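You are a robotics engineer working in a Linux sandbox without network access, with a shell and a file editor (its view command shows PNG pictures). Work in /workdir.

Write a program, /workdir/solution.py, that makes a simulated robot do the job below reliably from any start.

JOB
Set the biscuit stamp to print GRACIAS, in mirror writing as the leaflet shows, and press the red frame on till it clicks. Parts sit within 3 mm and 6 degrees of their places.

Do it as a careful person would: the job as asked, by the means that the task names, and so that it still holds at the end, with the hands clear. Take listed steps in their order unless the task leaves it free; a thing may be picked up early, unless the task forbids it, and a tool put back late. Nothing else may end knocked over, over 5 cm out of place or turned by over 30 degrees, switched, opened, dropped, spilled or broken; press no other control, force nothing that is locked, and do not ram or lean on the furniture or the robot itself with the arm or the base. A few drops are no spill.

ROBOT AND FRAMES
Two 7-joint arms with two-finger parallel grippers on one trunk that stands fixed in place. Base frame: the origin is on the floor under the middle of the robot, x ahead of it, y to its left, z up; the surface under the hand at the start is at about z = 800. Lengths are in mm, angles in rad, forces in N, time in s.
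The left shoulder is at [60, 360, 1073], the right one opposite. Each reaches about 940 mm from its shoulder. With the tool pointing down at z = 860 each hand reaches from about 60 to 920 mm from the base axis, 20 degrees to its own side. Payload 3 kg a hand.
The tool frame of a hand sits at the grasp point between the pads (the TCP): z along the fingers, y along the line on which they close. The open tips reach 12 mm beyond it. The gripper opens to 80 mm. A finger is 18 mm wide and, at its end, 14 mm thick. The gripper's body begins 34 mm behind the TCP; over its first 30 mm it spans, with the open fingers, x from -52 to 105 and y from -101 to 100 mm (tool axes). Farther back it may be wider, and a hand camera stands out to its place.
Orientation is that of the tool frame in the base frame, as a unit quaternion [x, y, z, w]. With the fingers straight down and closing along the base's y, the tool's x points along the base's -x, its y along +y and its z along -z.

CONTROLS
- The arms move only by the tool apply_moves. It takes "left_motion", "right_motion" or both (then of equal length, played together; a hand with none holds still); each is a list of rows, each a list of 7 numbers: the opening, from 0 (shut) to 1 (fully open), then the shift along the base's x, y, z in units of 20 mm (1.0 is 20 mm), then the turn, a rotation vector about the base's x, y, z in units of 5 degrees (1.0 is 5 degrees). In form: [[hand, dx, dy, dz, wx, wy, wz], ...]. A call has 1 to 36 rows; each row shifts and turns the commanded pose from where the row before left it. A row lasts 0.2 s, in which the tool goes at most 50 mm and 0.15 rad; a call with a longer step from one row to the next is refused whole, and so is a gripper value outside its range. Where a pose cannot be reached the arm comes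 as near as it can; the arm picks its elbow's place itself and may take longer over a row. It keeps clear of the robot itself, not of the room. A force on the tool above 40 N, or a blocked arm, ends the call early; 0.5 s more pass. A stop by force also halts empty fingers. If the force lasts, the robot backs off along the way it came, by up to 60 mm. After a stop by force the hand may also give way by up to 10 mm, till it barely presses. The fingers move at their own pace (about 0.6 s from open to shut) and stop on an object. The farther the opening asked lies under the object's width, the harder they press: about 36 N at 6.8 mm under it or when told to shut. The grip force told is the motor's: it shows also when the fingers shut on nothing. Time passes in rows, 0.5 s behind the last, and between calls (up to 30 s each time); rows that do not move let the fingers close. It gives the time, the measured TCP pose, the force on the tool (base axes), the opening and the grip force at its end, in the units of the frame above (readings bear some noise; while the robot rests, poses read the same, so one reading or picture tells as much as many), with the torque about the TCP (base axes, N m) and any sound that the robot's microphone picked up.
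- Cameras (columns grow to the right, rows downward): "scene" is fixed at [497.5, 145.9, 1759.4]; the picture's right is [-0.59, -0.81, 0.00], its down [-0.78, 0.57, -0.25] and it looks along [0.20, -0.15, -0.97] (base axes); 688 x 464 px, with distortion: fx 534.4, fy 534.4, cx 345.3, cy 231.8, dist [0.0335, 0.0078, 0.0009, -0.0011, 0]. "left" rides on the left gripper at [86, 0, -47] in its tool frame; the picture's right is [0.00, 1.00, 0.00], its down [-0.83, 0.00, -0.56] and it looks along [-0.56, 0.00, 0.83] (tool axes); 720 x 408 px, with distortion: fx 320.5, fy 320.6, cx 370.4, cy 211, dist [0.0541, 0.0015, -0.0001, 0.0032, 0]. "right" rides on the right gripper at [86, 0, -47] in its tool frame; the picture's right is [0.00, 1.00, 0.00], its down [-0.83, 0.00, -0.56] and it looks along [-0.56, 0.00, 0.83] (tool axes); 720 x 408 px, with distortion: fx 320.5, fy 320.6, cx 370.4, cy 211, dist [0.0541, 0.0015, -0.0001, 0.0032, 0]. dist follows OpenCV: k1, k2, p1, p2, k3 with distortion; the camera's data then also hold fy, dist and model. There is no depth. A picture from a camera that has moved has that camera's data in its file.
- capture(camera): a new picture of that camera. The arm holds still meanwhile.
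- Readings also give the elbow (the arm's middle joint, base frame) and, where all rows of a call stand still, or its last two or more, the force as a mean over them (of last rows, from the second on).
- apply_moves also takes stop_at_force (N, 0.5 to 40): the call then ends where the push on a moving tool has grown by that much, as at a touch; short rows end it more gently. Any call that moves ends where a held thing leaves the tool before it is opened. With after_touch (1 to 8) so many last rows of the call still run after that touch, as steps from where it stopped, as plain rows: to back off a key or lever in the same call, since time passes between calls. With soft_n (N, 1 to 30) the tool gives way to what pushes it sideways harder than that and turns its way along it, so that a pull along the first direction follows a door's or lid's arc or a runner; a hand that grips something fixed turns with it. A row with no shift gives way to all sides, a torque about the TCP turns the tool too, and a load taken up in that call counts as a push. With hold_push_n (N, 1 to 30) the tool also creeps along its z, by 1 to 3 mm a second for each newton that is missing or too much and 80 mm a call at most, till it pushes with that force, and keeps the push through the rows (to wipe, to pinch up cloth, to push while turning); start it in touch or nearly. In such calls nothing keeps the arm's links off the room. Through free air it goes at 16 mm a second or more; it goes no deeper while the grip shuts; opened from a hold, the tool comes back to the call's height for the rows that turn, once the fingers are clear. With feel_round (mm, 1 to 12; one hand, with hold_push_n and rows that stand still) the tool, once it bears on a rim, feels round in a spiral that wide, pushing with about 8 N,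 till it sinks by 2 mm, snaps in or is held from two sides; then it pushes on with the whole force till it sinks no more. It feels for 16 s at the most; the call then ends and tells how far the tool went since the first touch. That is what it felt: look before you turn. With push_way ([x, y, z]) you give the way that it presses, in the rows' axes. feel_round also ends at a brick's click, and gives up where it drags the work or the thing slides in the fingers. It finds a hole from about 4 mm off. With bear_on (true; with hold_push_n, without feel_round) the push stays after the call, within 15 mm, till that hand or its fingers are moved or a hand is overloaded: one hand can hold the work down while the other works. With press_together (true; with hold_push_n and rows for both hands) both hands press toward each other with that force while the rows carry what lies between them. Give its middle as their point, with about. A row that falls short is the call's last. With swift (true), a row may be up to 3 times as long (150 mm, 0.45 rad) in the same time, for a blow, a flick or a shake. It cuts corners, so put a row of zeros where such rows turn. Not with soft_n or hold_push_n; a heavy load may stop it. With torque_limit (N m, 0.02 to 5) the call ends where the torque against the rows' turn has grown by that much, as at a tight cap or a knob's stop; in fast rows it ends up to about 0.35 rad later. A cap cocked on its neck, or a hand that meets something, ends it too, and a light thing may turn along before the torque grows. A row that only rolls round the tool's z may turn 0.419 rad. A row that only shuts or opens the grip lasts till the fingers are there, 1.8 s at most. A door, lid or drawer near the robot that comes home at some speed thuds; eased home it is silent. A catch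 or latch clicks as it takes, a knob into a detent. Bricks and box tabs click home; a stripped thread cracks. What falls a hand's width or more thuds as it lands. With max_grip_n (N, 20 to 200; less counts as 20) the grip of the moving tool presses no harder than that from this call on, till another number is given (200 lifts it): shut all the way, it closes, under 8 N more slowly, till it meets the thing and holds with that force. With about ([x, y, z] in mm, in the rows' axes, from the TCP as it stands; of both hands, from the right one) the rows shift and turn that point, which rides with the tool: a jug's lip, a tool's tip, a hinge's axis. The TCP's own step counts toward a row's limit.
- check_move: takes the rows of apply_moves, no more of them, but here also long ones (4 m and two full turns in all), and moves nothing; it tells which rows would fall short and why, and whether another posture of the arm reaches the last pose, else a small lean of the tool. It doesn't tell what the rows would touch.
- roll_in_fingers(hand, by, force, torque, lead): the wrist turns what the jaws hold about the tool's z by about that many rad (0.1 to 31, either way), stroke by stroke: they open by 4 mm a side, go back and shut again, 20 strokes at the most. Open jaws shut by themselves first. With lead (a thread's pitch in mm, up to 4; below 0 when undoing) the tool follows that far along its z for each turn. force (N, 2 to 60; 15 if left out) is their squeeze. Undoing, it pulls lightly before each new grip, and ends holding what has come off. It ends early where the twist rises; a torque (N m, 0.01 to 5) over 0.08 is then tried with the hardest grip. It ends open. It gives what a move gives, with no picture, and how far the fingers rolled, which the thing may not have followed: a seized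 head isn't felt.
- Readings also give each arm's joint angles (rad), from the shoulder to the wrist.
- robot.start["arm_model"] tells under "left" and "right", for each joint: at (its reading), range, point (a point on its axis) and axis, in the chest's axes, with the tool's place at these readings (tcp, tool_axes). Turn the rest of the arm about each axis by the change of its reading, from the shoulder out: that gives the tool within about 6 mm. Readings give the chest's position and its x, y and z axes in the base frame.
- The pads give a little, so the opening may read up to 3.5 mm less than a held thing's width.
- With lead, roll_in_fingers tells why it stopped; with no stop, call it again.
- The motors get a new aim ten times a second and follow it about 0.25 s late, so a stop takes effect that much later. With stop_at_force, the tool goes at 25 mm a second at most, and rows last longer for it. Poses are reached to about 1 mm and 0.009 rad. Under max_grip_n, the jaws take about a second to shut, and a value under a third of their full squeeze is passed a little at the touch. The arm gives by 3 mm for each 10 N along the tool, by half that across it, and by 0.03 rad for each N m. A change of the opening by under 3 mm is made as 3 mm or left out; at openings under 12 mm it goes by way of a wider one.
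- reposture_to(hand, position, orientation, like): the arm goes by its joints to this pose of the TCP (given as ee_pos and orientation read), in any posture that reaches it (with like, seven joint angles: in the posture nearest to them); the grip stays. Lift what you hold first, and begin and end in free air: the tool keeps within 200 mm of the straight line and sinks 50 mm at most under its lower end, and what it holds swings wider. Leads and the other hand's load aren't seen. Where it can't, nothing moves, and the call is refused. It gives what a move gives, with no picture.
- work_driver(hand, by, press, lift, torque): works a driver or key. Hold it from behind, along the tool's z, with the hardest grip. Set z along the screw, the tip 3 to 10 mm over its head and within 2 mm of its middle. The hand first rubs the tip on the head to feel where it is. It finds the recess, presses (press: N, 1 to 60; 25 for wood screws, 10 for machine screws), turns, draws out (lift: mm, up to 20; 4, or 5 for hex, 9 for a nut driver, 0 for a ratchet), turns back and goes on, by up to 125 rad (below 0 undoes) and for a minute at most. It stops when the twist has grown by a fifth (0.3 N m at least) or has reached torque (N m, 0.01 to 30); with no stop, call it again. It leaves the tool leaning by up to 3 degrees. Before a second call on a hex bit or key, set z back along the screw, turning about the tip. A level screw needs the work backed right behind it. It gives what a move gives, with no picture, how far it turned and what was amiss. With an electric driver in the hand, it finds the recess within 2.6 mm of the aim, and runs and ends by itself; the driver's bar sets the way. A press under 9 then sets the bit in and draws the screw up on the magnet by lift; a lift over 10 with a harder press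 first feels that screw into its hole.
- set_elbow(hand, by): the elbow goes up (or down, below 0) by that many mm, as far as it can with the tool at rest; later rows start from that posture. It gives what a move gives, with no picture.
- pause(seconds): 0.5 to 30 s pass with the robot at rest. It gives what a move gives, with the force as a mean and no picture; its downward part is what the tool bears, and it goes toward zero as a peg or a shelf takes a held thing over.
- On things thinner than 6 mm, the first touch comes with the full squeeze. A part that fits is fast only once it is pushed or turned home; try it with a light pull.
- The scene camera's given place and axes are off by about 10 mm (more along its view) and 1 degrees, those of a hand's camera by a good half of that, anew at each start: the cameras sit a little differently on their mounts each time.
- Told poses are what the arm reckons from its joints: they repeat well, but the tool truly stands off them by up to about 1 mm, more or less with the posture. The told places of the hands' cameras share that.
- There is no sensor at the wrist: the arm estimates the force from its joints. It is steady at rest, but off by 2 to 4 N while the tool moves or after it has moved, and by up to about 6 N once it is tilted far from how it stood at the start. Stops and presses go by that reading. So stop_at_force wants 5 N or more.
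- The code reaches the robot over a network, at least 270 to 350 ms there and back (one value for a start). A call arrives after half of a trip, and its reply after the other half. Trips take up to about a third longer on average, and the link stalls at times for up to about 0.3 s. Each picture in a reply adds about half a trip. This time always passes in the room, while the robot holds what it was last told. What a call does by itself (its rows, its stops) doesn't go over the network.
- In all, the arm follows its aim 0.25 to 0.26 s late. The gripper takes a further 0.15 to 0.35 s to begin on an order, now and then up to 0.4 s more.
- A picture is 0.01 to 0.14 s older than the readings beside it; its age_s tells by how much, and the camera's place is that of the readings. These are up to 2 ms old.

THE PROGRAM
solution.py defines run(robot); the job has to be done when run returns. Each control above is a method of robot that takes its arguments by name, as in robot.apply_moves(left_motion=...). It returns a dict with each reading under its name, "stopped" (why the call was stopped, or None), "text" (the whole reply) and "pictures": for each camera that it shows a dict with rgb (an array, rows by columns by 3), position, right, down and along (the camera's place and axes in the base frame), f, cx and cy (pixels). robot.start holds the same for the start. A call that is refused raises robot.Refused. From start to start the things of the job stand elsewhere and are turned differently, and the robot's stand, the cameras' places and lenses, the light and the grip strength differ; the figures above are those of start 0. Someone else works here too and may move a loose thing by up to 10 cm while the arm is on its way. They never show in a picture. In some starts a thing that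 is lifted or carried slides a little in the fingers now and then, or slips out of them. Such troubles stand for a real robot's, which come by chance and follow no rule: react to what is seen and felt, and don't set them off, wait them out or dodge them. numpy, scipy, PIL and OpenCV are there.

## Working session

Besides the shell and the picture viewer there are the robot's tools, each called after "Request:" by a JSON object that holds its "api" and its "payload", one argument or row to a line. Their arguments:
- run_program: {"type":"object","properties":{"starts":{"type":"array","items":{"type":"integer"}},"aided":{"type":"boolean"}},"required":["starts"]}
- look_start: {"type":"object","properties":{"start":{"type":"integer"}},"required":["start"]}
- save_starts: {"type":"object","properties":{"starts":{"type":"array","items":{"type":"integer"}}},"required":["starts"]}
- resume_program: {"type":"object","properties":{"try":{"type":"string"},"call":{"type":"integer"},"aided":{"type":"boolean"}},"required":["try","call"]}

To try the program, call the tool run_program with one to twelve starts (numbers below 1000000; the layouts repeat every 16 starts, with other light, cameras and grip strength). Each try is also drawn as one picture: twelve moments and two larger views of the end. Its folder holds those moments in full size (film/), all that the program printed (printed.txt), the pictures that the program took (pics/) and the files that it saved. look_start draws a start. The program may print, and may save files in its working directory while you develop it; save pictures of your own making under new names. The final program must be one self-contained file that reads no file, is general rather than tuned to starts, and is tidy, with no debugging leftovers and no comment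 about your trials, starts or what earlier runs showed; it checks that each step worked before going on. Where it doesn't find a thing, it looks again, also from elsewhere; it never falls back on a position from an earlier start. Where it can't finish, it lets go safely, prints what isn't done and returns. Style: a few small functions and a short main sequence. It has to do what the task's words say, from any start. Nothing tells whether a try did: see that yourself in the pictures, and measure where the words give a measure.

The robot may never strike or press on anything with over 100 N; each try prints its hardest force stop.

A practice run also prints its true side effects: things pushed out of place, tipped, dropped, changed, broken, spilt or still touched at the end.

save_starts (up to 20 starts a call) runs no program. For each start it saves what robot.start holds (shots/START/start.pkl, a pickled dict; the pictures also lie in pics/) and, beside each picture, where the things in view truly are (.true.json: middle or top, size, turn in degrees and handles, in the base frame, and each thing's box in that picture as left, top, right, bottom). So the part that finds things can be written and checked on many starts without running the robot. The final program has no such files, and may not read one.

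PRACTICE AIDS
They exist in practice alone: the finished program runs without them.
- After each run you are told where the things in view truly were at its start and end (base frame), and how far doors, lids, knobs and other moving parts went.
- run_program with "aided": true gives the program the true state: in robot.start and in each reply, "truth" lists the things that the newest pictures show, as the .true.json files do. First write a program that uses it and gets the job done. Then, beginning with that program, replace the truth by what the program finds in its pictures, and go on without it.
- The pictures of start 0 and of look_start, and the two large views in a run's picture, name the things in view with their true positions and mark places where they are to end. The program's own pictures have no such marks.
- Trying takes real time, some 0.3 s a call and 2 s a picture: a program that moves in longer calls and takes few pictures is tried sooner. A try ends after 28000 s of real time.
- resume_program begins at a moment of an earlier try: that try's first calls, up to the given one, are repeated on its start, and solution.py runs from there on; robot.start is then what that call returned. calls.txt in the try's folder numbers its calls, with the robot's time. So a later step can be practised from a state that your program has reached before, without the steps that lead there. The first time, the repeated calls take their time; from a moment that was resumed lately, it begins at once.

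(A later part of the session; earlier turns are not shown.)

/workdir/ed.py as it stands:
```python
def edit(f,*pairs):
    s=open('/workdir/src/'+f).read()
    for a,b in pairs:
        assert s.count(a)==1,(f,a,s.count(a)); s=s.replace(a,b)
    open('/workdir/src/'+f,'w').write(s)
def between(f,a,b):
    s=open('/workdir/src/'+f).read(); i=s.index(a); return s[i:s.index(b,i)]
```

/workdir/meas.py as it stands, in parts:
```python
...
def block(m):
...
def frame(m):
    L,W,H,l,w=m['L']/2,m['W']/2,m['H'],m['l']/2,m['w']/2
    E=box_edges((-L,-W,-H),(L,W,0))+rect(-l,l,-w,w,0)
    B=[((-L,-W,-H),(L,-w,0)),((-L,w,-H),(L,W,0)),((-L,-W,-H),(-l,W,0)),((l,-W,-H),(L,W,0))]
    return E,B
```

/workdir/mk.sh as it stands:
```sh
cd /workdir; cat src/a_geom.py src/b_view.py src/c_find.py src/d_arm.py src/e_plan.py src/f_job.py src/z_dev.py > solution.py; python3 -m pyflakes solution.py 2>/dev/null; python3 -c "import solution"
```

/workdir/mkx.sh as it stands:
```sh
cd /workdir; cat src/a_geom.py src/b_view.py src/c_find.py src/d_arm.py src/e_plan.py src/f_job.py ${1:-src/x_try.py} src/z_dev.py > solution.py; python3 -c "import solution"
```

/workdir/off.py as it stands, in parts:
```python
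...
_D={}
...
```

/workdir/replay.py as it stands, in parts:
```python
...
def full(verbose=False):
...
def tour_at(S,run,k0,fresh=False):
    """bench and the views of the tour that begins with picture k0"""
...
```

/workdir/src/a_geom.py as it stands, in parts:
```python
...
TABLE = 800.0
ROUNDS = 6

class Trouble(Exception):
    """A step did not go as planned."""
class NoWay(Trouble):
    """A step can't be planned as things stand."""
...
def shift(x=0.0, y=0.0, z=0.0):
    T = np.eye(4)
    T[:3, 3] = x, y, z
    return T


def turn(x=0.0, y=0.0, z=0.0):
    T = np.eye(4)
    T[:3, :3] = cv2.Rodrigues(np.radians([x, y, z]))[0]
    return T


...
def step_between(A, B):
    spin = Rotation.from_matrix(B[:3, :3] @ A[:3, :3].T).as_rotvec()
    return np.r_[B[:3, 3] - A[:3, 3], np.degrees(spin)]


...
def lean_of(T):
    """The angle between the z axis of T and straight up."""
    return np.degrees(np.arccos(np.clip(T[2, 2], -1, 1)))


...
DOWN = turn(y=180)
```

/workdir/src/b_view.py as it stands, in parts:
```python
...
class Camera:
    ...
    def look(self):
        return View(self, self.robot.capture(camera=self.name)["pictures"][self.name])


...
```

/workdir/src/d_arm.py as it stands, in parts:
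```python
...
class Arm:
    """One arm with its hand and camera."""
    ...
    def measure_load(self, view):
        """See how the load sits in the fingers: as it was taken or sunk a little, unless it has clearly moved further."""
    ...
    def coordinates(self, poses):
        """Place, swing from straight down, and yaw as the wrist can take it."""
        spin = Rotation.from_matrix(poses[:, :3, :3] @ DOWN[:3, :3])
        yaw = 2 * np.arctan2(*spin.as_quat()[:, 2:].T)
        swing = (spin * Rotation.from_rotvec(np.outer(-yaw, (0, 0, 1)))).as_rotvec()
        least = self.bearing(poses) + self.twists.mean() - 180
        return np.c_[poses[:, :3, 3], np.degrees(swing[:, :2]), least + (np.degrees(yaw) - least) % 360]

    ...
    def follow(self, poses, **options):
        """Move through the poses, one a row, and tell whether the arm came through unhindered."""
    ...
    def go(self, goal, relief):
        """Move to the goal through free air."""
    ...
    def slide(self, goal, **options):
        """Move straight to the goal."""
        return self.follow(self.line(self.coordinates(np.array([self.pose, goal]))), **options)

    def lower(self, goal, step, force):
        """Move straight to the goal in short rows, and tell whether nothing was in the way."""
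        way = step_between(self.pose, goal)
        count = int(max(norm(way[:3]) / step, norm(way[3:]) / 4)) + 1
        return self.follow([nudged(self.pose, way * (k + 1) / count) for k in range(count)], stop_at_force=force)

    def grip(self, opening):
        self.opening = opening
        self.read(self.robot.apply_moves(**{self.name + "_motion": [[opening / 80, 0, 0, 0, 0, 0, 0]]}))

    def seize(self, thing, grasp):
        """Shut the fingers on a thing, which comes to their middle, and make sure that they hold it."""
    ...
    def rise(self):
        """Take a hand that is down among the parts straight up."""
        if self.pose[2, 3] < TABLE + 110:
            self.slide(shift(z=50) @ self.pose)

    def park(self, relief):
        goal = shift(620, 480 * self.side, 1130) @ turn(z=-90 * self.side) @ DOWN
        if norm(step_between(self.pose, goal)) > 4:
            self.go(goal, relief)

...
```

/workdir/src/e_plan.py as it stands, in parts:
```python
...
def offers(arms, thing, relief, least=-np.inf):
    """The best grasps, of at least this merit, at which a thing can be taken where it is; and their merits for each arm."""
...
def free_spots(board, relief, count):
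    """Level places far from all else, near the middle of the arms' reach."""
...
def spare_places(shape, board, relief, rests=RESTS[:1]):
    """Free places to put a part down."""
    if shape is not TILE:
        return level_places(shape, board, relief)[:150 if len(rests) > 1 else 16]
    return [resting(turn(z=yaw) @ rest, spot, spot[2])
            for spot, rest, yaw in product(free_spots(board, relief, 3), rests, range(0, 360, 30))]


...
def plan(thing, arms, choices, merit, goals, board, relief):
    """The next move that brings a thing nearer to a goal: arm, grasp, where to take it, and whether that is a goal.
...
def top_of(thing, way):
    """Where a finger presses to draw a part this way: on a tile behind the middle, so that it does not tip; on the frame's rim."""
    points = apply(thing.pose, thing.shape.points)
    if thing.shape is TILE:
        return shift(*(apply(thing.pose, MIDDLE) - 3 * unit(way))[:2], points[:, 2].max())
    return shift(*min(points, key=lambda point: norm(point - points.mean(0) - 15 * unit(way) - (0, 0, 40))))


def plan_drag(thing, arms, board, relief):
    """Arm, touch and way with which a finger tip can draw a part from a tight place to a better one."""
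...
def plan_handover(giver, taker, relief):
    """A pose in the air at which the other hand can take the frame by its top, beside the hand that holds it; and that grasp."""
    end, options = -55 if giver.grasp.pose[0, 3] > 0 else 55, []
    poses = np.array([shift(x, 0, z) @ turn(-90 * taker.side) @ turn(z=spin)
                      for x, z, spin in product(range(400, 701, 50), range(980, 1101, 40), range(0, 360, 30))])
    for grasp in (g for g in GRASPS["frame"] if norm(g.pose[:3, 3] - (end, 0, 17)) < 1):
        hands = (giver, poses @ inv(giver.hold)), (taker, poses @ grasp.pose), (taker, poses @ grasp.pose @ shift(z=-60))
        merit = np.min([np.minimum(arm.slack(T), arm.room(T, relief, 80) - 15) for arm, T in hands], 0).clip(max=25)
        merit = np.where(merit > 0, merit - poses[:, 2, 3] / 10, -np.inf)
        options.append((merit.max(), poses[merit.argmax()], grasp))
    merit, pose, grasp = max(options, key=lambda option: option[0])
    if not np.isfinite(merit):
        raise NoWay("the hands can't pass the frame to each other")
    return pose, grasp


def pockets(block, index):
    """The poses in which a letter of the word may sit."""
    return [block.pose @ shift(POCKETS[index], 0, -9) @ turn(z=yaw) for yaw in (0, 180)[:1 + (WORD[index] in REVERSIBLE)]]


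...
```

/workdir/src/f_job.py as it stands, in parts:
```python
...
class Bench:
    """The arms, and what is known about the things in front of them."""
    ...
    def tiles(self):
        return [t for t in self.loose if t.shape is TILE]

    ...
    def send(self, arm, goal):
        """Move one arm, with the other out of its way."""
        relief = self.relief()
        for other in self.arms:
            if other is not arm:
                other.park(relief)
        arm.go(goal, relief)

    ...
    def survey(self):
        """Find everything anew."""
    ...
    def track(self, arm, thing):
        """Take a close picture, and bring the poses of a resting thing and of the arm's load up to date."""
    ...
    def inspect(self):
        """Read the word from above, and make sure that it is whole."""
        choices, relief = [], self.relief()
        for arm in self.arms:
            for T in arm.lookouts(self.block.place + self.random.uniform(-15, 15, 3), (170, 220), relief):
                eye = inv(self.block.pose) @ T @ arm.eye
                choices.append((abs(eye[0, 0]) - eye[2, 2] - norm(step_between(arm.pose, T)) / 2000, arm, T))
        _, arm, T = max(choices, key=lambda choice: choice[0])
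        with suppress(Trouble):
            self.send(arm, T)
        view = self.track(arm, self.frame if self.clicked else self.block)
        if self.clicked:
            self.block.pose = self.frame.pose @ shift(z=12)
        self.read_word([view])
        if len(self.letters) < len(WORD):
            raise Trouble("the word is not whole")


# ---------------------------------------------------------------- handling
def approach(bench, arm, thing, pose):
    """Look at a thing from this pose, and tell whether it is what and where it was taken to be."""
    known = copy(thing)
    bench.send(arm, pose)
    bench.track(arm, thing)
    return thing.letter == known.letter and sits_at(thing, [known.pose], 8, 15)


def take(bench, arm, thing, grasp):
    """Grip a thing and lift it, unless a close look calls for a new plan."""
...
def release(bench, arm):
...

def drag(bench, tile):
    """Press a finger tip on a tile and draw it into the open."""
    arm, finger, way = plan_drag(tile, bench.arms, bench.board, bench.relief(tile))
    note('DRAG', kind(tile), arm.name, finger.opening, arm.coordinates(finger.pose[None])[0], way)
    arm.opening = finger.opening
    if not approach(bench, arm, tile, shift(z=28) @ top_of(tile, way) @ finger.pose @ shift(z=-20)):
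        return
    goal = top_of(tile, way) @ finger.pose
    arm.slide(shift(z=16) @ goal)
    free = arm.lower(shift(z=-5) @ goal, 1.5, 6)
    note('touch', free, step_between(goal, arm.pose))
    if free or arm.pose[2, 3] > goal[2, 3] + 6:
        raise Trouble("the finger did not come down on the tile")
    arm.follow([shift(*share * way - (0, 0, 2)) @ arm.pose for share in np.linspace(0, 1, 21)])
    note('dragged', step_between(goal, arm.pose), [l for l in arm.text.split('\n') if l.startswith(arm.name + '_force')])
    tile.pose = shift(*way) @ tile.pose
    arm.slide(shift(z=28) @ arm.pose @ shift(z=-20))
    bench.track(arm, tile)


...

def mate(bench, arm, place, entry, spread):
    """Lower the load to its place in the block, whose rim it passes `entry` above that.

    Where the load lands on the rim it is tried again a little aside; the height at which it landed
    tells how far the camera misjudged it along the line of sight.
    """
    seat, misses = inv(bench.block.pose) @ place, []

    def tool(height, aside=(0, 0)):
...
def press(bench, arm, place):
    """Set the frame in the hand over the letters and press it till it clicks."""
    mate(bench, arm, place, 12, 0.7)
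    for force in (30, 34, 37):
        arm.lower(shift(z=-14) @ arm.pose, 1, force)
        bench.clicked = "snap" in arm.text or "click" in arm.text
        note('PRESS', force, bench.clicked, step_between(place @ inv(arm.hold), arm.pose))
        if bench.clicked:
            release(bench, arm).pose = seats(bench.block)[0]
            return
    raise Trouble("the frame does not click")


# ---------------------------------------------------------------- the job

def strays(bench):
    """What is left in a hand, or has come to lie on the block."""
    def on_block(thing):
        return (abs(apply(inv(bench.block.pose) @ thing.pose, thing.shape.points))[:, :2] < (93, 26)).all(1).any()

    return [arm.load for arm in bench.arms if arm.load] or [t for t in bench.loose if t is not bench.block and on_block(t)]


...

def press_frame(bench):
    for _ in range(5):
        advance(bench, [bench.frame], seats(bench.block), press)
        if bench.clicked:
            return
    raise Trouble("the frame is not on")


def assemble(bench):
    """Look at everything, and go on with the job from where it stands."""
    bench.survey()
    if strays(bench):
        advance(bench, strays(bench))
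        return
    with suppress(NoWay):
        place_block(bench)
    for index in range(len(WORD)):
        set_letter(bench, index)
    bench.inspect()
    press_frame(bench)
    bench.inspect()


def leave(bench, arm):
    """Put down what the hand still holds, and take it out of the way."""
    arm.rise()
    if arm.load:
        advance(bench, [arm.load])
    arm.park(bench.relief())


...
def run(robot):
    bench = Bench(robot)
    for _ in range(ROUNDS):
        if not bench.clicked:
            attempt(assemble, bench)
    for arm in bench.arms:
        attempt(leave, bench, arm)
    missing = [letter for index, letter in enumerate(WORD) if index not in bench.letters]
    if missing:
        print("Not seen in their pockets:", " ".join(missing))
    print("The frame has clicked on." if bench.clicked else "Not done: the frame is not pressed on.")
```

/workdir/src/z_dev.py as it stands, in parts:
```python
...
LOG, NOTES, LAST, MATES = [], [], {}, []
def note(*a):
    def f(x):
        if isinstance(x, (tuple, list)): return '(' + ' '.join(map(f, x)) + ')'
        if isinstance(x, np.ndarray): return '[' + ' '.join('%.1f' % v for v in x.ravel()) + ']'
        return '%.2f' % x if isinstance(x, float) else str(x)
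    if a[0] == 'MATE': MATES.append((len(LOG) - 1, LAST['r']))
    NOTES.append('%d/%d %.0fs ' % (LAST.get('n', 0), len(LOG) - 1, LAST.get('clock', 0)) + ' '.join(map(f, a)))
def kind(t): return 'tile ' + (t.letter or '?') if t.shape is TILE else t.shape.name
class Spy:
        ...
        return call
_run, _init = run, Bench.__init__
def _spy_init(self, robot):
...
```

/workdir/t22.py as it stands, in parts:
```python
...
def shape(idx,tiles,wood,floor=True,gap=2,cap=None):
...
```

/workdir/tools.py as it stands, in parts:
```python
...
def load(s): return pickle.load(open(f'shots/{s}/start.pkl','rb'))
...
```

```bash
cd /workdir && export OMP_NUM_THREADS=1 OPENBLAS_NUM_THREADS=1; python3 - <<'E'
from ed import edit, between
f='f_job.py'
edit(f,(between(f,'def drag(','def mate('),'''def drag(bench, thing):
    """Press a finger tip on a part and draw it into the open."""
    arm, finger, way = plan_drag(thing, bench.arms, bench.board, bench.relief(thing))
    note('DRAG', kind(thing), arm.name, finger.opening, arm.coordinates(finger.pose[None])[0], way)
    arm.opening = finger.opening
    if not approach(bench, arm, thing, shift(z=28) @ top_of(thing, way) @ finger.pose @ shift(z=-20)):
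        return
    goal = top_of(thing, way) @ finger.pose
    arm.slide(shift(z=16) @ goal)
    free = arm.lower(shift(z=-5) @ goal, 1.5, 6)
    note('touch', free, step_between(goal, arm.pose))
    if free or arm.pose[2, 3] > goal[2, 3] + 6:
        raise Trouble("the finger did not come down on the " + thing.shape.name)
    arm.follow([shift(*share * way - (0, 0, 2)) @ arm.pose for share in np.linspace(0, 1, 21)])
    note('dragged', step_between(goal, arm.pose), [l for l in arm.text.split('\\n') if l.startswith(arm.name + '_force')])
    thing.pose = shift(*way) @ thing.pose
    arm.slide(shift(z=28) @ arm.pose @ shift(z=-20))
    bench.track(arm, thing)


def hand_over(bench, frame):
    """Pass a frame that is held by its underside or side to the other hand, which takes it by its top."""
    giver, taker = sorted(bench.arms, key=lambda arm: arm.load is not frame)
    giver.measure_load(giver.look())
    pose, grasp = plan_handover(giver, taker, bench.relief())
    note('HANDOVER', giver.name, pose[:3, 3], giver.coordinates((pose @ inv(giver.hold))[None])[0], taker.coordinates((pose @ grasp.pose)[None])[0])
    bench.send(giver, pose @ inv(giver.hold))
    frame.pose, taker.opening = giver.pose @ giver.hold, 80
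    taker.go(frame.pose @ grasp.pose @ shift(z=-60), bench.relief())
    free = taker.lower(frame.pose @ grasp.pose, 5, 10)
    note('at', free, step_between(frame.pose @ grasp.pose, taker.pose))
    taker.seize(frame, grasp)
    giver.load = None
    giver.grip(giver.grasp.opening)
    giver.slide(giver.pose @ shift(z=-60))


def turn_over(bench, frame, least):
    """Bring a frame that lies on its back or side to lie with its top up."""
    if frame in bench.loose:
        choices, merit = offers(bench.arms, frame, bench.relief(frame), least)
        arm, choice = np.unravel_index(merit.argmax(), merit.shape)
        take(bench, bench.arms[arm], frame, choices[choice])
    if frame not in bench.loose:
        hand_over(bench, frame)
        carry(bench, frame, None, set_down)


def carry(bench, thing, goals, finish, least=-np.inf):
    """Take a thing, at a grasp of at least this merit, to a goal or to a place on the way there."""
    relief, holders = bench.relief(thing), [arm for arm in bench.arms if arm.load is thing]
    if thing is bench.frame and (DOWN @ holders[0].hold if holders else thing.pose)[2, 2] < 0.6:
        return turn_over(bench, thing, least)
    goals = goals or spare_places(thing.shape, bench.board, relief)
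    if holders:
        choices = holders, [holders[0].grasp._replace(squared=inv(holders[0].hold), neat=True)], np.zeros((1, 1))
    else:
        choices = bench.arms, *offers(bench.arms, thing, relief, least)
    arm, grasp, place, last = plan(thing, *choices, goals, bench.board, relief)
    note('PLAN', kind(thing), arm.name, grasp[2:], 180 - lean_of(thing.pose @ grasp.pose), 180 - lean_of(place @ grasp.squared), last)
    if not holders:
        take(bench, arm, thing, grasp)
    if arm.load:
        (finish if last else set_down)(bench, arm, place)


def advance(bench, things, goals=None, finish=set_down):
    """Make one move that brings one of the things nearer to a goal, or without goals, out of the way.

    A secure grasp is best; a part that offers none is drawn into the open, if that can be done.
    """
    moves = [(carry, t, goals, finish, -4) for t in things] + [(drag, t) for t in things if t is not bench.block]
    for move, thing, *arguments in moves + [(carry, t, goals, finish) for t in things]:
        with suppress(NoWay):
            if move is carry or thing in bench.loose:
                return move(bench, thing, *arguments)
    raise NoWay("no hand can get at a part")


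'''),
(between(f,'def leave(','    missing = ['),'''def let_go(bench, arm):
    """Lower what the hand holds, however it sits there, onto a free spot."""
    if arm.load:
        goal = shift(*free_spots(bench.board, bench.relief(), 1)[0]) @ DOWN
        bench.send(arm, shift(z=120) @ goal)
        arm.lower(shift(z=14) @ goal, 4, 6)
        release(bench, arm)


def withdraw(bench):
    for arm in bench.arms:
        arm.rise()
        let_go(bench, arm)
        arm.park(bench.relief())
    return True


def persist(step, bench, rounds):
    """Repeat a step till it tells that it is done; whatever goes wrong only ends a round."""
    for _ in range(rounds):
        try:
            if step(bench):
                return True
        except Exception as trouble:
            print("Trouble:", trouble)
            trouble_note(trouble)
    return False


def run(robot):
    bench = Bench(robot)
    persist(assemble, bench, ROUNDS)
    if bench.clicked:
        persist(Bench.inspect, bench, 3)
    persist(withdraw, bench, 3)
'''),
('''    bench.survey()
    if strays(bench):
        advance(bench, strays(bench))
        return
''','''    if bench.clicked:
        return True
    bench.survey()
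    if strays(bench):
        advance(bench, strays(bench))
        return False
'''),
('''    press_frame(bench)
    bench.inspect()
''','''    press_frame(bench)
    return True
'''),
('''            raise Trouble("the word is not whole")
''','''            raise Trouble("the word is not whole")
        return True
'''))
edit('e_plan.py',('''raise NoWay("the hands can't pass the frame to each other")''','''raise Trouble("the hands can't pass the frame to each other")'''))
edit('z_dev.py',("def kind(t)","""def trouble_note(t):
    note('TROUBLE', t)
    if not isinstance(t, Trouble): note(traceback.format_exc())
    elif 'did not get where' in str(t): note('  text', LAST['r']['text'].replace('\\n', ' | '), LAST.get('goal'))
def kind(t)"""),
("_run, _init = run, Bench.__init__","""_go = Arm.go
def _spy_go(self, goal, relief):
    LAST['goal'] = self.coordinates(goal[None])[0]; _go(self, goal, relief)
Arm.go = _spy_go
_run, _init = run, Bench.__init__"""))
edit('a_geom.py',("ROUNDS = 6","ROUNDS = 10"))
E
sh mk.sh; cat mkx.sh; cat t29.py | head -30
```

```text
cd /workdir; cat src/a_geom.py src/b_view.py src/c_find.py src/d_arm.py src/e_plan.py src/f_job.py ${1:-src/x_try.py} src/z_dev.py > solution.py; python3 -c "import solution"
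# block + frame finders on all logged surveys
from replay import *
import sys,glob
S=full(); part=int(sys.argv[1])
runs=[d[5:] for d in sorted(glob.glob('runs/02[0-9]_*'))][part::2] if len(sys.argv)<3 else sys.argv[2:]
for run in runs:
    ks=surveys(run); last=None
    for i,k in enumerate(ks):
        if k+11>len(data(run)['log']) or any(l['cam']=='scene' for l in data(run)['log'][k+1:k+11]): continue
        if i>2 and run!='023_start9': continue
        b=tour_at(S,run,k); V=b.views; C=[b.scene]+[a.camera for a in b.arms]
        if any(a[2] is not None for a in data(run)['log'][k]['st']['arms'].values()): continue
        board=S.calibrate(V,C); lf=S.find_leaflet(V,board); t0=time.time(); bl,ag=S.find_block(V,board,lf,[board,lf]); t1=time.time()
        fr,fa=S.find_frame(V,board,lf,[board,lf,bl]); t2=time.time()
        tb=[t for t in b.truth if 'block' in t['name']]; tf=[t for t in b.truth if 'frame' in t['name']]
        e=lambda T,t,z:(S.apply(T,(0,0,z))-t[0]['centre']).round() if t else None
        E=e(fr.pose,tf,9.7); bad=E is None or abs(E).max()>2 or abs(S.lean_of(fr.pose)-tf[0]["tilt"])>3
        print(("\n%s %d F %.2f %s %.1f/%s %.0fs\n"%(run[1:],i,fa,E,S.lean_of(fr.pose),tf and tf[0]["tilt"],t2-t1)) if bad else "%.2f"%fa,end=" ",flush=True)
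    off._D.clear()
```

```bash
cd /workdir && export OMP_NUM_THREADS=1 OPENBLAS_NUM_THREADS=1; cat > src/x_inject.py <<'E'

_mate, INJ = mate, dict(tile=0, frame=0)
ROUNDS = 14
def mate(bench, arm, place, entry, spread):
    if 'rng' not in INJ: INJ['rng'] = np.random.default_rng(int(abs(bench.board.place[0]) * 1000) % 99991)
    rng, name = INJ['rng'], arm.load.shape.name
    if INJ[name] < 2 and (name == 'frame' or rng.random() < 0.35):
        INJ[name] += 1
        off = (rng.uniform(-25, 25), rng.uniform(-12, 12)) if name == 'tile' else (rng.uniform(-40, 40), rng.uniform(-35, 35))
        T = bench.block.pose @ shift(*off, entry + (26 if name == 'tile' else 30)) @ inv(bench.block.pose) @ place @ turn(z=rng.uniform(-25, 25)) @ inv(arm.hold)
        bench.send(arm, T)
        arm.grip(arm.grasp.opening); arm.load = None
        raise Trouble('INJECT ' + name)
    _mate(bench, arm, place, entry, spread)
E
sh mkx.sh src/x_inject.py
```

```text
(no output)
```

Request:
{"api": "run_program", "payload": {
  "starts": [0,1,2,3,4,5,8,10,11,13],
  "aided": true
}}

```text
start 0: the simulator could not run this start; take another

start 1: the program ran to its end; ended at 2021 s after 585 calls; force stops 0; side effects: none; picture: runs/025_start1/film.png
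truly, at the start (base frame, mm): stamp block middle [530.0, 70.0, 831.0], turned 90.0 degrees; letter g tile middle [596.0, 144.0, 824.0], turned -72.0 degrees; letter r tile middle [455.0, 25.0, 824.0], turned 174.0 degrees; letter a tile middle [456.0, 241.0, 824.0], turned -69.0 degrees; letter c tile middle [659.0, -109.0, 824.0], turned 139.0 degrees; letter i tile middle [630.0, 330.0, 812.0], turned 10.0 degrees; letter a tile middle [662.0, 17.0, 824.0], turned 103.0 degrees; letter s tile middle [478.0, 307.0, 812.0], turned -177.0 degrees; stamp frame middle [768.0, 139.0, 818.0], turned 131.0 degrees; letter p tile middle [610.0, 260.0, 824.0], turned -88.0 degrees; letter u tile middle [615.0, -120.0, 824.0], turned 93.0 degrees; dough ball middle [553.0, 355.0, 820.0]; letter e tile middle [530.0, -65.0, 824.0], turned 89.0 degrees; dough ball middle [547.0, 433.0, 820.0]; dough ball middle [478.0, 443.0, 817.0]; white thread middle [636.0, 458.0, 801.0]
truly, at the end (base frame, mm): stamp block middle [530.0, 70.0, 831.0], turned 90.0 degrees; letter g tile middle [530.0, 136.0, 854.0], turned 90.0 degrees; letter r tile middle [530.0, 114.0, 854.0], turned 90.0 degrees; letter a tile middle [530.0, 26.0, 854.0], turned 90.0 degrees; letter c tile middle [530.0, 70.0, 854.0], turned 90.0 degrees; letter i tile middle [530.0, 48.0, 854.0], turned -90.0 degrees; letter a tile middle [530.0, 92.0, 854.0], turned 90.0 degrees; letter s tile middle [530.0, 3.0, 854.0], turned -90.0 degrees; stamp frame middle [435.0, 77.0, 817.0], turned 91.0 degrees; wooden biscuit press middle [685.0, -405.0, 843.0], turned -90.0 degrees; dough ball middle [547.0, 433.0, 820.0]; dough ball middle [566.0, 565.0, 818.0]; dough ball middle [522.0, 515.0, 819.0]; dough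 ball middle [553.0, 355.0, 820.0]; dough ball middle [478.0, 443.0, 817.0]; dough ball middle [501.0, 591.0, 820.0]
Trouble: INJECT tile
Trouble: INJECT tile
Trouble: INJECT frame
Trouble: the frame is not to be seen
Trouble: no hand can get at a part
Trouble: the frame is not to be seen
Trouble: no hand can get at a part
Trouble: no hand can get at a part
Trouble: no hand can get at a part
Trouble: the frame is not to be seen
Trouble: the frame is not to be seen
Trouble: no hand can get at a part
Not done: the frame is not pressed on.

start 2: the program ran to its end; ended at 1880 s after 564 calls; force stops 0; side effects: none; picture: runs/025_start2/film.png
truly, at the start (base frame, mm): stamp block middle [770.0, -120.0, 831.0], turned -90.0 degrees; letter g tile middle [659.0, -208.0, 824.0], turned 142.0 degrees; letter r tile middle [659.0, 35.0, 824.0], turned -84.0 degrees; letter a tile middle [811.0, -364.0, 812.0], turned -154.0 degrees; letter c tile middle [825.0, -75.0, 824.0], turned -23.0 degrees; letter i tile middle [842.0, -255.0, 824.0], turned 23.0 degrees; letter a tile middle [575.0, 77.0, 824.0], turned 14.0 degrees; letter s tile middle [623.0, -327.0, 824.0], turned -22.0 degrees; stamp frame middle [538.0, -39.0, 818.0], turned 55.0 degrees; letter p tile middle [690.0, -310.0, 824.0], turned 92.0 degrees; small green board middle [710.0, -120.0, 806.0], turned -90.0 degrees; wooden biscuit press middle [615.0, 355.0, 843.0], turned 90.0 degrees; letter u tile middle [685.0, 70.0, 824.0], turned -87.0 degrees; dough ball middle [747.0, -405.0, 820.0]; letter e tile middle [770.0, 15.0, 824.0], turned -91.0 degrees; white thread middle [664.0, -508.0, 801.0]
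truly, at the end (base frame, mm): stamp block middle [770.0, -120.0, 831.0], turned -90.0 degrees; letter g tile middle [770.0, -186.0, 854.0], turned -90.0 degrees; letter r tile middle [771.0, -164.0, 854.0], turned -90.0 degrees; letter a tile middle [771.0, -76.0, 854.0], turned -90.0 degrees; letter c tile middle [770.0, -119.0, 854.0], turned -90.0 degrees; letter i tile middle [770.0, -98.0, 854.0], turned 90.0 degrees; letter a tile middle [771.0, -142.0, 854.0], turned -89.0 degrees; letter s tile middle [771.0, -54.0, 854.0], turned -90.0 degrees; stamp frame middle [860.0, -117.0, 818.0], turned 90.0 degrees; wooden biscuit press middle [615.0, 355.0, 843.0], turned 90.0 degrees; white thread middle [664.0, -508.0, 801.0]; dough ball middle [753.0, -482.0, 820.0]; dough ball middle [747.0, -405.0, 820.0]; letter p tile middle [690.0, -310.0, 824.0], turned 92.0 degrees; dough ball middle [734.0, -615.0, 818.0]; dough ball middle [778.0, -565.0, 819.0]
Trouble: INJECT tile
Trouble: INJECT tile
Trouble: INJECT frame
Trouble: no hand can get at a part
Trouble: the frame is not to be seen
Trouble: the frame is not to be seen
Trouble: the frame is not to be seen
Trouble: the frame is not to be seen
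Trouble: no hand can get at a part
Trouble: no hand can get at a part
Trouble: the frame is not to be seen
Trouble: no hand can get at a part
Trouble: the word is not whole
Not seen in their pockets: I S
Not done: the frame is not pressed on.

start 3: the program ran to its end; ended at 2070 s after 527 calls; force stops 0; side effects: none; picture: runs/025_start3/film.png
truly, at the start (base frame, mm): stamp block middle [720.0, -70.0, 831.0], turned -90.0 degrees; letter g tile middle [597.0, -128.0, 824.0], turned -117.0 degrees; letter r tile middle [823.0, 33.0, 809.0], turned -25.0 degrees; letter a tile middle [689.0, -233.0, 824.0], turned 71.0 degrees; letter c tile middle [532.0, 110.0, 824.0], turned -32.0 degrees; letter i tile middle [579.0, -320.0, 812.0], turned 88.0 degrees; letter a tile middle [733.0, 133.0, 824.0], turned 103.0 degrees; letter s tile middle [748.0, -281.0, 824.0], turned -73.0 degrees; stamp frame middle [499.0, -145.0, 816.0], turned 88.0 degrees; letter p tile middle [640.0, -260.0, 824.0], turned 92.0 degrees; dough ball middle [697.0, -355.0, 820.0]; wooden biscuit press middle [565.0, 405.0, 843.0], turned 90.0 degrees; dough ball middle [703.0, -433.0, 820.0]; letter u tile middle [635.0, 120.0, 824.0], turned -87.0 degrees; white thread middle [614.0, -458.0, 801.0]; small green board middle [660.0, -70.0, 806.0], turned -90.0 degrees
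truly, at the end (base frame, mm): stamp block middle [720.0, -70.0, 831.0], turned -90.0 degrees; letter g tile middle [720.0, -136.0, 854.0], turned -90.0 degrees; letter r tile middle [822.0, -54.0, 809.0], turned 2.0 degrees; letter a tile middle [689.0, -233.0, 824.0], turned 71.0 degrees; letter c tile middle [532.0, 110.0, 824.0], turned -32.0 degrees; letter i tile middle [579.0, -320.0, 812.0], turned 88.0 degrees; letter a tile middle [733.0, 133.0, 824.0], turned 103.0 degrees; letter s tile middle [748.0, -281.0, 824.0], turned -73.0 degrees; stamp frame middle [499.0, -145.0, 816.0], turned 88.0 degrees; wooden biscuit press middle [565.0, 405.0, 843.0], turned 90.0 degrees; dough ball middle [703.0, -433.0, 820.0]; white thread middle [614.0, -458.0, 801.0]; dough ball middle [684.0, -565.0, 818.0]; dough ball middle [728.0, -515.0, 819.0]; dough ball middle [697.0, -355.0, 820.0]; dough ball middle [772.0, -443.0, 817.0]
Trouble: no hand can get at a part
Trouble: no hand can get at a part
Trouble: no hand can get at a part
Trouble: no hand can get at a part
Trouble: no hand can get at a part
Trouble: no hand can get at a part
Trouble: no hand can get at a part
Trouble: no hand can get at a part
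Trouble: no hand can get at a part
Trouble: no hand can get at a part
Trouble: no hand can get at a part
Trouble: no hand can get at a part
Trouble: no hand can get at a part
Trouble: no hand can get at a part
Not seen in their pockets: R A C I A S
Not done: the frame is not pressed on.

start 4: the program ran to its end; ended at 2178 s after 661 calls; force stops 0; side effects: none; picture: runs/025_start4/film.png
truly, at the start (base frame, mm): stamp block middle [720.0, -20.0, 831.0], turned -90.0 degrees; letter g tile middle [728.0, -238.0, 824.0], turned -176.0 degrees; letter r tile middle [763.0, 113.0, 824.0], turned 95.0 degrees; letter a tile middle [576.0, -122.0, 824.0], turned -36.0 degrees; letter c tile middle [656.0, 58.0, 824.0], turned 60.0 degrees; letter i tile middle [779.0, -253.0, 818.0], turned 27.0 degrees; letter a tile middle [758.0, 168.0, 824.0], turned 13.0 degrees; letter s tile middle [602.0, -309.0, 812.0], turned 27.0 degrees; stamp frame middle [563.0, -30.0, 822.0], turned 29.0 degrees; wooden biscuit press middle [565.0, 455.0, 843.0], turned 90.0 degrees; letter u tile middle [635.0, 170.0, 824.0], turned -87.0 degrees; letter p tile middle [640.0, -210.0, 824.0], turned 92.0 degrees; dough ball middle [697.0, -305.0, 820.0]; letter e tile middle [720.0, 115.0, 824.0], turned -91.0 degrees; white thread middle [614.0, -408.0, 801.0]; small green board middle [660.0, -20.0, 806.0], turned -90.0 degrees
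truly, at the end (base frame, mm): stamp block middle [720.0, -19.0, 831.0], turned -90.0 degrees; letter g tile middle [720.0, -85.0, 854.0], turned -90.0 degrees; letter r tile middle [721.0, -63.0, 854.0], turned -91.0 degrees; letter a tile middle [721.0, -41.0, 854.0], turned -90.0 degrees; letter c tile middle [720.0, -19.0, 854.0], turned -90.0 degrees; letter i tile middle [720.0, 3.0, 854.0], turned -90.0 degrees; letter a tile middle [721.0, 25.0, 854.0], turned -90.0 degrees; letter s tile middle [721.0, 47.0, 854.0], turned 90.0 degrees; stamp frame middle [816.0, -44.0, 817.0], turned 90.0 degrees; wooden biscuit press middle [565.0, 455.0, 843.0], turned 90.0 degrees; dough ball middle [684.0, -515.0, 818.0]; dough ball middle [728.0, -465.0, 819.0]; dough ball middle [703.0, -382.0, 820.0]; white thread middle [614.0, -408.0, 801.0]; dough ball middle [749.0, -540.0, 820.0]; weighing scale middle [838.0, 400.0, 858.0], turned 90.0 degrees
Trouble: INJECT tile
Trouble: INJECT tile
Trouble: INJECT frame
Trouble: the finger did not come down on the frame
Trouble: the frame is not to be seen
Trouble: no hand can get at a part
Trouble: no hand can get at a part
Trouble: no hand can get at a part
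Trouble: no hand can get at a part
Trouble: no hand can get at a part
Trouble: the frame is not where it was
Trouble: the frame is not to be seen
Not done: the frame is not pressed on.

start 5: the simulator could not run this start; take another

start 8: the program did not end by itself; ended at 162 s after 46 calls; force stops 0; side effects: none; picture: runs/025_start8/film.png
truly, at the start (base frame, mm): stamp block middle [720.0, -120.0, 831.0], turned -90.0 degrees; letter g tile middle [622.0, -238.0, 824.0], turned 61.0 degrees; letter r tile middle [606.0, -92.0, 824.0], turned -36.0 degrees; letter a tile middle [656.0, -367.0, 809.0], turned 143.0 degrees; letter c tile middle [769.0, 1.0, 824.0], turned 77.0 degrees; letter i tile middle [815.0, -280.0, 813.0], turned 97.0 degrees; letter a tile middle [677.0, 55.0, 824.0], turned -2.0 degrees; letter s tile middle [609.0, -179.0, 824.0], turned -3.0 degrees; stamp frame middle [487.0, -10.0, 817.0], turned -65.0 degrees; letter p tile middle [640.0, -310.0, 824.0], turned 92.0 degrees; letter u tile middle [635.0, 70.0, 824.0], turned -87.0 degrees; wooden biscuit press middle [565.0, 355.0, 843.0], turned 90.0 degrees; dough ball middle [697.0, -405.0, 820.0]; weighing scale middle [838.0, 300.0, 858.0], turned 90.0 degrees; letter e tile middle [720.0, 15.0, 824.0], turned -91.0 degrees; small green board middle [660.0, -120.0, 806.0], turned -90.0 degrees
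truly, at the end (base frame, mm): stamp block middle [720.0, -120.0, 831.0], turned -90.0 degrees; letter g tile middle [622.0, -238.0, 824.0], turned 61.0 degrees; letter r tile middle [606.0, -92.0, 824.0], turned -36.0 degrees; letter a tile middle [656.0, -367.0, 809.0], turned 143.0 degrees; letter c tile middle [769.0, 1.0, 824.0], turned 77.0 degrees; letter i tile middle [815.0, -280.0, 813.0], turned 97.0 degrees; letter a tile middle [677.0, 55.0, 824.0], turned -2.0 degrees; letter s tile middle [609.0, -179.0, 824.0], turned -3.0 degrees; stamp frame middle [487.0, -10.0, 817.0], turned -65.0 degrees; dough ball middle [703.0, -482.0, 820.0]; dough ball middle [697.0, -405.0, 820.0]; white thread middle [614.0, -508.0, 801.0]; wooden biscuit press middle [565.0, 355.0, 843.0], turned 90.0 degrees; dough ball middle [728.0, -565.0, 819.0]; dough ball middle [684.0, -615.0, 818.0]; dough ball middle [772.0, -493.0, 817.0]

start 10: the program did not end by itself; ended at 72 s after 27 calls; force stops 0; side effects: none; picture: runs/025_start10/film.png
truly, at the start (base frame, mm): stamp block middle [501.0, -108.0, 830.0], turned 163.0 degrees; letter g tile middle [743.0, -305.0, 824.0], turned -54.0 degrees; letter r tile middle [590.0, 78.0, 824.0], turned -136.0 degrees; letter a tile middle [694.0, -355.0, 816.0], turned -1.0 degrees; letter c tile middle [665.0, 27.0, 824.0], turned -37.0 degrees; letter i tile middle [702.0, -311.0, 824.0], turned -175.0 degrees; letter a tile middle [629.0, -13.0, 824.0], turned 94.0 degrees; letter s tile middle [582.0, -380.0, 812.0], turned -77.0 degrees; stamp frame middle [518.0, -251.0, 822.0], turned 43.0 degrees; letter u tile middle [635.0, 70.0, 824.0], turned -87.0 degrees; wooden biscuit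 press middle [565.0, 355.0, 843.0], turned 90.0 degrees; letter p tile middle [640.0, -310.0, 824.0], turned 92.0 degrees; letter e tile middle [720.0, 15.0, 824.0], turned -91.0 degrees; weighing scale middle [838.0, 300.0, 858.0], turned 90.0 degrees; dough ball middle [697.0, -405.0, 820.0]; white thread middle [614.0, -508.0, 801.0]
truly, at the end (base frame, mm): stamp block middle [501.0, -108.0, 830.0], turned 163.0 degrees; letter g tile middle [743.0, -305.0, 824.0], turned -54.0 degrees; letter r tile middle [590.0, 78.0, 824.0], turned -136.0 degrees; letter a tile middle [694.0, -355.0, 816.0], turned -1.0 degrees; letter c tile middle [665.0, 27.0, 824.0], turned -37.0 degrees; letter i tile middle [702.0, -311.0, 824.0], turned -175.0 degrees; letter a tile middle [629.0, -13.0, 824.0], turned 94.0 degrees; letter s tile middle [582.0, -380.0, 812.0], turned -77.0 degrees; stamp frame middle [518.0, -251.0, 822.0], turned 43.0 degrees; dough ball middle [703.0, -483.0, 820.0]; dough ball middle [697.0, -405.0, 820.0]; white thread middle [614.0, -508.0, 801.0]; wooden biscuit press middle [565.0, 355.0, 843.0], turned 90.0 degrees; dough ball middle [728.0, -565.0, 819.0]; dough ball middle [684.0, -615.0, 818.0]; dough ball middle [772.0, -493.0, 817.0]

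start 11: the program ran to its end; ended at 2281 s after 707 calls; force stops 0; side effects: ls frame is still touched; picture: runs/025_start11/film.png
truly, at the start (base frame, mm): stamp block middle [728.0, 105.0, 831.0], turned -82.0 degrees; letter g tile middle [597.0, 322.0, 813.0], turned 133.0 degrees; letter r tile middle [502.0, 11.0, 824.0], turned 15.0 degrees; letter a tile middle [494.0, 219.0, 824.0], turned -63.0 degrees; letter c tile middle [451.0, -88.0, 824.0], turned 177.0 degrees; letter i tile middle [622.0, 345.0, 812.0], turned -40.0 degrees; letter a tile middle [595.0, -29.0, 824.0], turned 170.0 degrees; letter s tile middle [533.0, 112.0, 824.0], turned -13.0 degrees; stamp frame middle [650.0, 70.0, 822.0], turned 90.0 degrees; weighing scale middle [412.0, -350.0, 858.0], turned -90.0 degrees; dough ball middle [553.0, 355.0, 820.0]; letter p tile middle [610.0, 260.0, 824.0], turned -88.0 degrees; letter u tile middle [615.0, -120.0, 824.0], turned 93.0 degrees; letter e tile middle [530.0, -65.0, 824.0], turned 89.0 degrees; dough ball middle [547.0, 433.0, 820.0]; dough block middle [374.0, 359.0, 811.0]
truly, at the end (base frame, mm): stamp block middle [802.0, -71.0, 819.0], turned -96.0 degrees; letter g tile middle [810.0, -6.0, 842.0], turned 84.0 degrees; letter r tile middle [807.0, -28.0, 842.0], turned 84.0 degrees; letter a tile middle [797.0, -115.0, 842.0], turned 82.0 degrees; letter c tile middle [802.0, -72.0, 842.0], turned 84.0 degrees; letter i tile middle [799.0, -93.0, 842.0], turned -96.0 degrees; letter a tile middle [804.0, -50.0, 842.0], turned 84.0 degrees; letter s tile middle [795.0, -137.0, 842.0], turned -97.0 degrees; stamp frame middle [588.0, 431.0, 1102.0], turned 92.0 degrees; wooden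 biscuit press middle [685.0, -405.0, 843.0], turned -90.0 degrees; dough ball middle [547.0, 433.0, 820.0]; dough ball middle [566.0, 565.0, 818.0]; dough ball middle [522.0, 515.0, 819.0]; dough ball middle [553.0, 355.0, 820.0]; dough ball middle [478.0, 443.0, 817.0]; dough ball middle [501.0, 591.0, 820.0]
Trouble: the tile is not where it was
Trouble: the right hand finds no free way
Trouble: the right hand finds no free way
Trouble: INJECT frame
Trouble: the fingers did not get hold of the frame
Trouble: the fingers did not get hold of the frame
Trouble: the fingers did not get hold of the frame
Trouble: the frame is not to be seen
Trouble: the frame is not to be seen
Trouble: the frame is not to be seen
Trouble: the frame is not to be seen
Trouble: the frame is not to be seen
Not done: the frame is not pressed on.

start 13: the simulator could not run this start; take another
```

```bash
cd /workdir && sh mk.sh; free -m; ls runs | grep 025; for s in 8 10; do ls runs/025_start$s; tail -3 runs/025_start$s/printed.txt; tail -2 runs/025_start$s/calls.txt; done; cat /sys/fs/cgroup/memory.max /sys/fs/cgroup/memory.peak /sys/fs/cgroup/memory.events 2>/dev/null; dmesg 2>/dev/null | tail -5
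```

```text
               total        used        free      shared  buff/cache   available
Mem:            3984         405        3325          13         484        3579
Swap:              0           0           0
025_start0
025_start1
025_start10
025_start11
025_start13
025_start2
025_start3
025_start4
025_start5
025_start8
calls.txt
film
film.png
pics
printed.txt
solution.py
45 160.2 s apply_moves
46 162.2 s reposture_to
calls.txt
film
film.png
pics
printed.txt
solution.py
26 69.0 s apply_moves
27 71.4 s reposture_to
```

```bash
cd /workdir && export OMP_NUM_THREADS=1 OPENBLAS_NUM_THREADS=1; ls runs/025_start0 runs/025_start5; cat runs/025_start0/printed.txt | tail -3; cat > t37.py <<'E'
from replay import *
import tracemalloc, resource, sys
S=full()
def rss(): return resource.getrusage(resource.RUSAGE_SELF).ru_maxrss//1024
print('import',rss())
run='023_start3'
b=tour_at(S,run,0); off._D.clear(); print('views',rss())
tracemalloc.start()
def wrap(name):
    f=getattr(S,name)
    def g(*a,**k):
        tracemalloc.reset_peak(); c0=tracemalloc.get_traced_memory()[0]; t=time.time()
        try: return f(*a,**k)
        finally:
            c,p=tracemalloc.get_traced_memory(); print(name,'peak +%d kept +%d rss %d  %.1fs'%((p-c0)/1e6,(c-c0)/1e6,rss(),time.time()-t))
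    setattr(S,name,g)
for n in 'calibrate find_leaflet find_block find_frame find_relief tile_spots offers plan plan_drag'.split(): wrap(n)
b.survey()
for t in b.tiles()[:10]:
    if t.letter in 'RA':
        r=b.relief(t)
        try:
            c,m=S.offers(b.arms,t,r); S.plan(t,b.arms,c,m,S.pockets(b.block,1),b.board,r)
        except S.NoWay as e: print(e)
try: S.plan_drag(t,b.arms,b.board,r)
except S.NoWay as e: print(e)
E
python3 t37.py
```

```text
runs/025_start0:
pics
printed.txt
solution.py

runs/025_start5:
pics
printed.txt
solution.py
Trouble: INJECT tile
import 101
views 257
calibrate peak +104 kept +49 rss 338  0.6s
find_leaflet peak +16 kept +13 rss 338  0.5s
find_block peak +60 kept +26 rss 338  2.1s
find_frame peak +365 kept +13 rss 672  7.1s
find_relief peak +89 kept +10 rss 672  0.6s
tile_spots peak +150 kept +0 rss 672  0.5s
find_relief peak +89 kept +10 rss 672  0.6s
tile_spots peak +150 kept +0 rss 672  0.6s
tile_spots peak +163 kept +0 rss 672  0.7s
find_relief peak +93 kept +10 rss 672  0.6s
offers peak +1 kept +0 rss 672  0.0s
plan peak +0 kept +0 rss 672  0.0s
offers peak +52 kept +0 rss 672  0.4s
no hand can get at the tileTraceback (most recent call last):
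  File "/workdir/t37.py", line 20, in <module>
    if t.letter in 'RA':
       ^^^^^^^^^^^^^^^^
TypeError: 'in <string>' requires string as left operand, not NoneType
```

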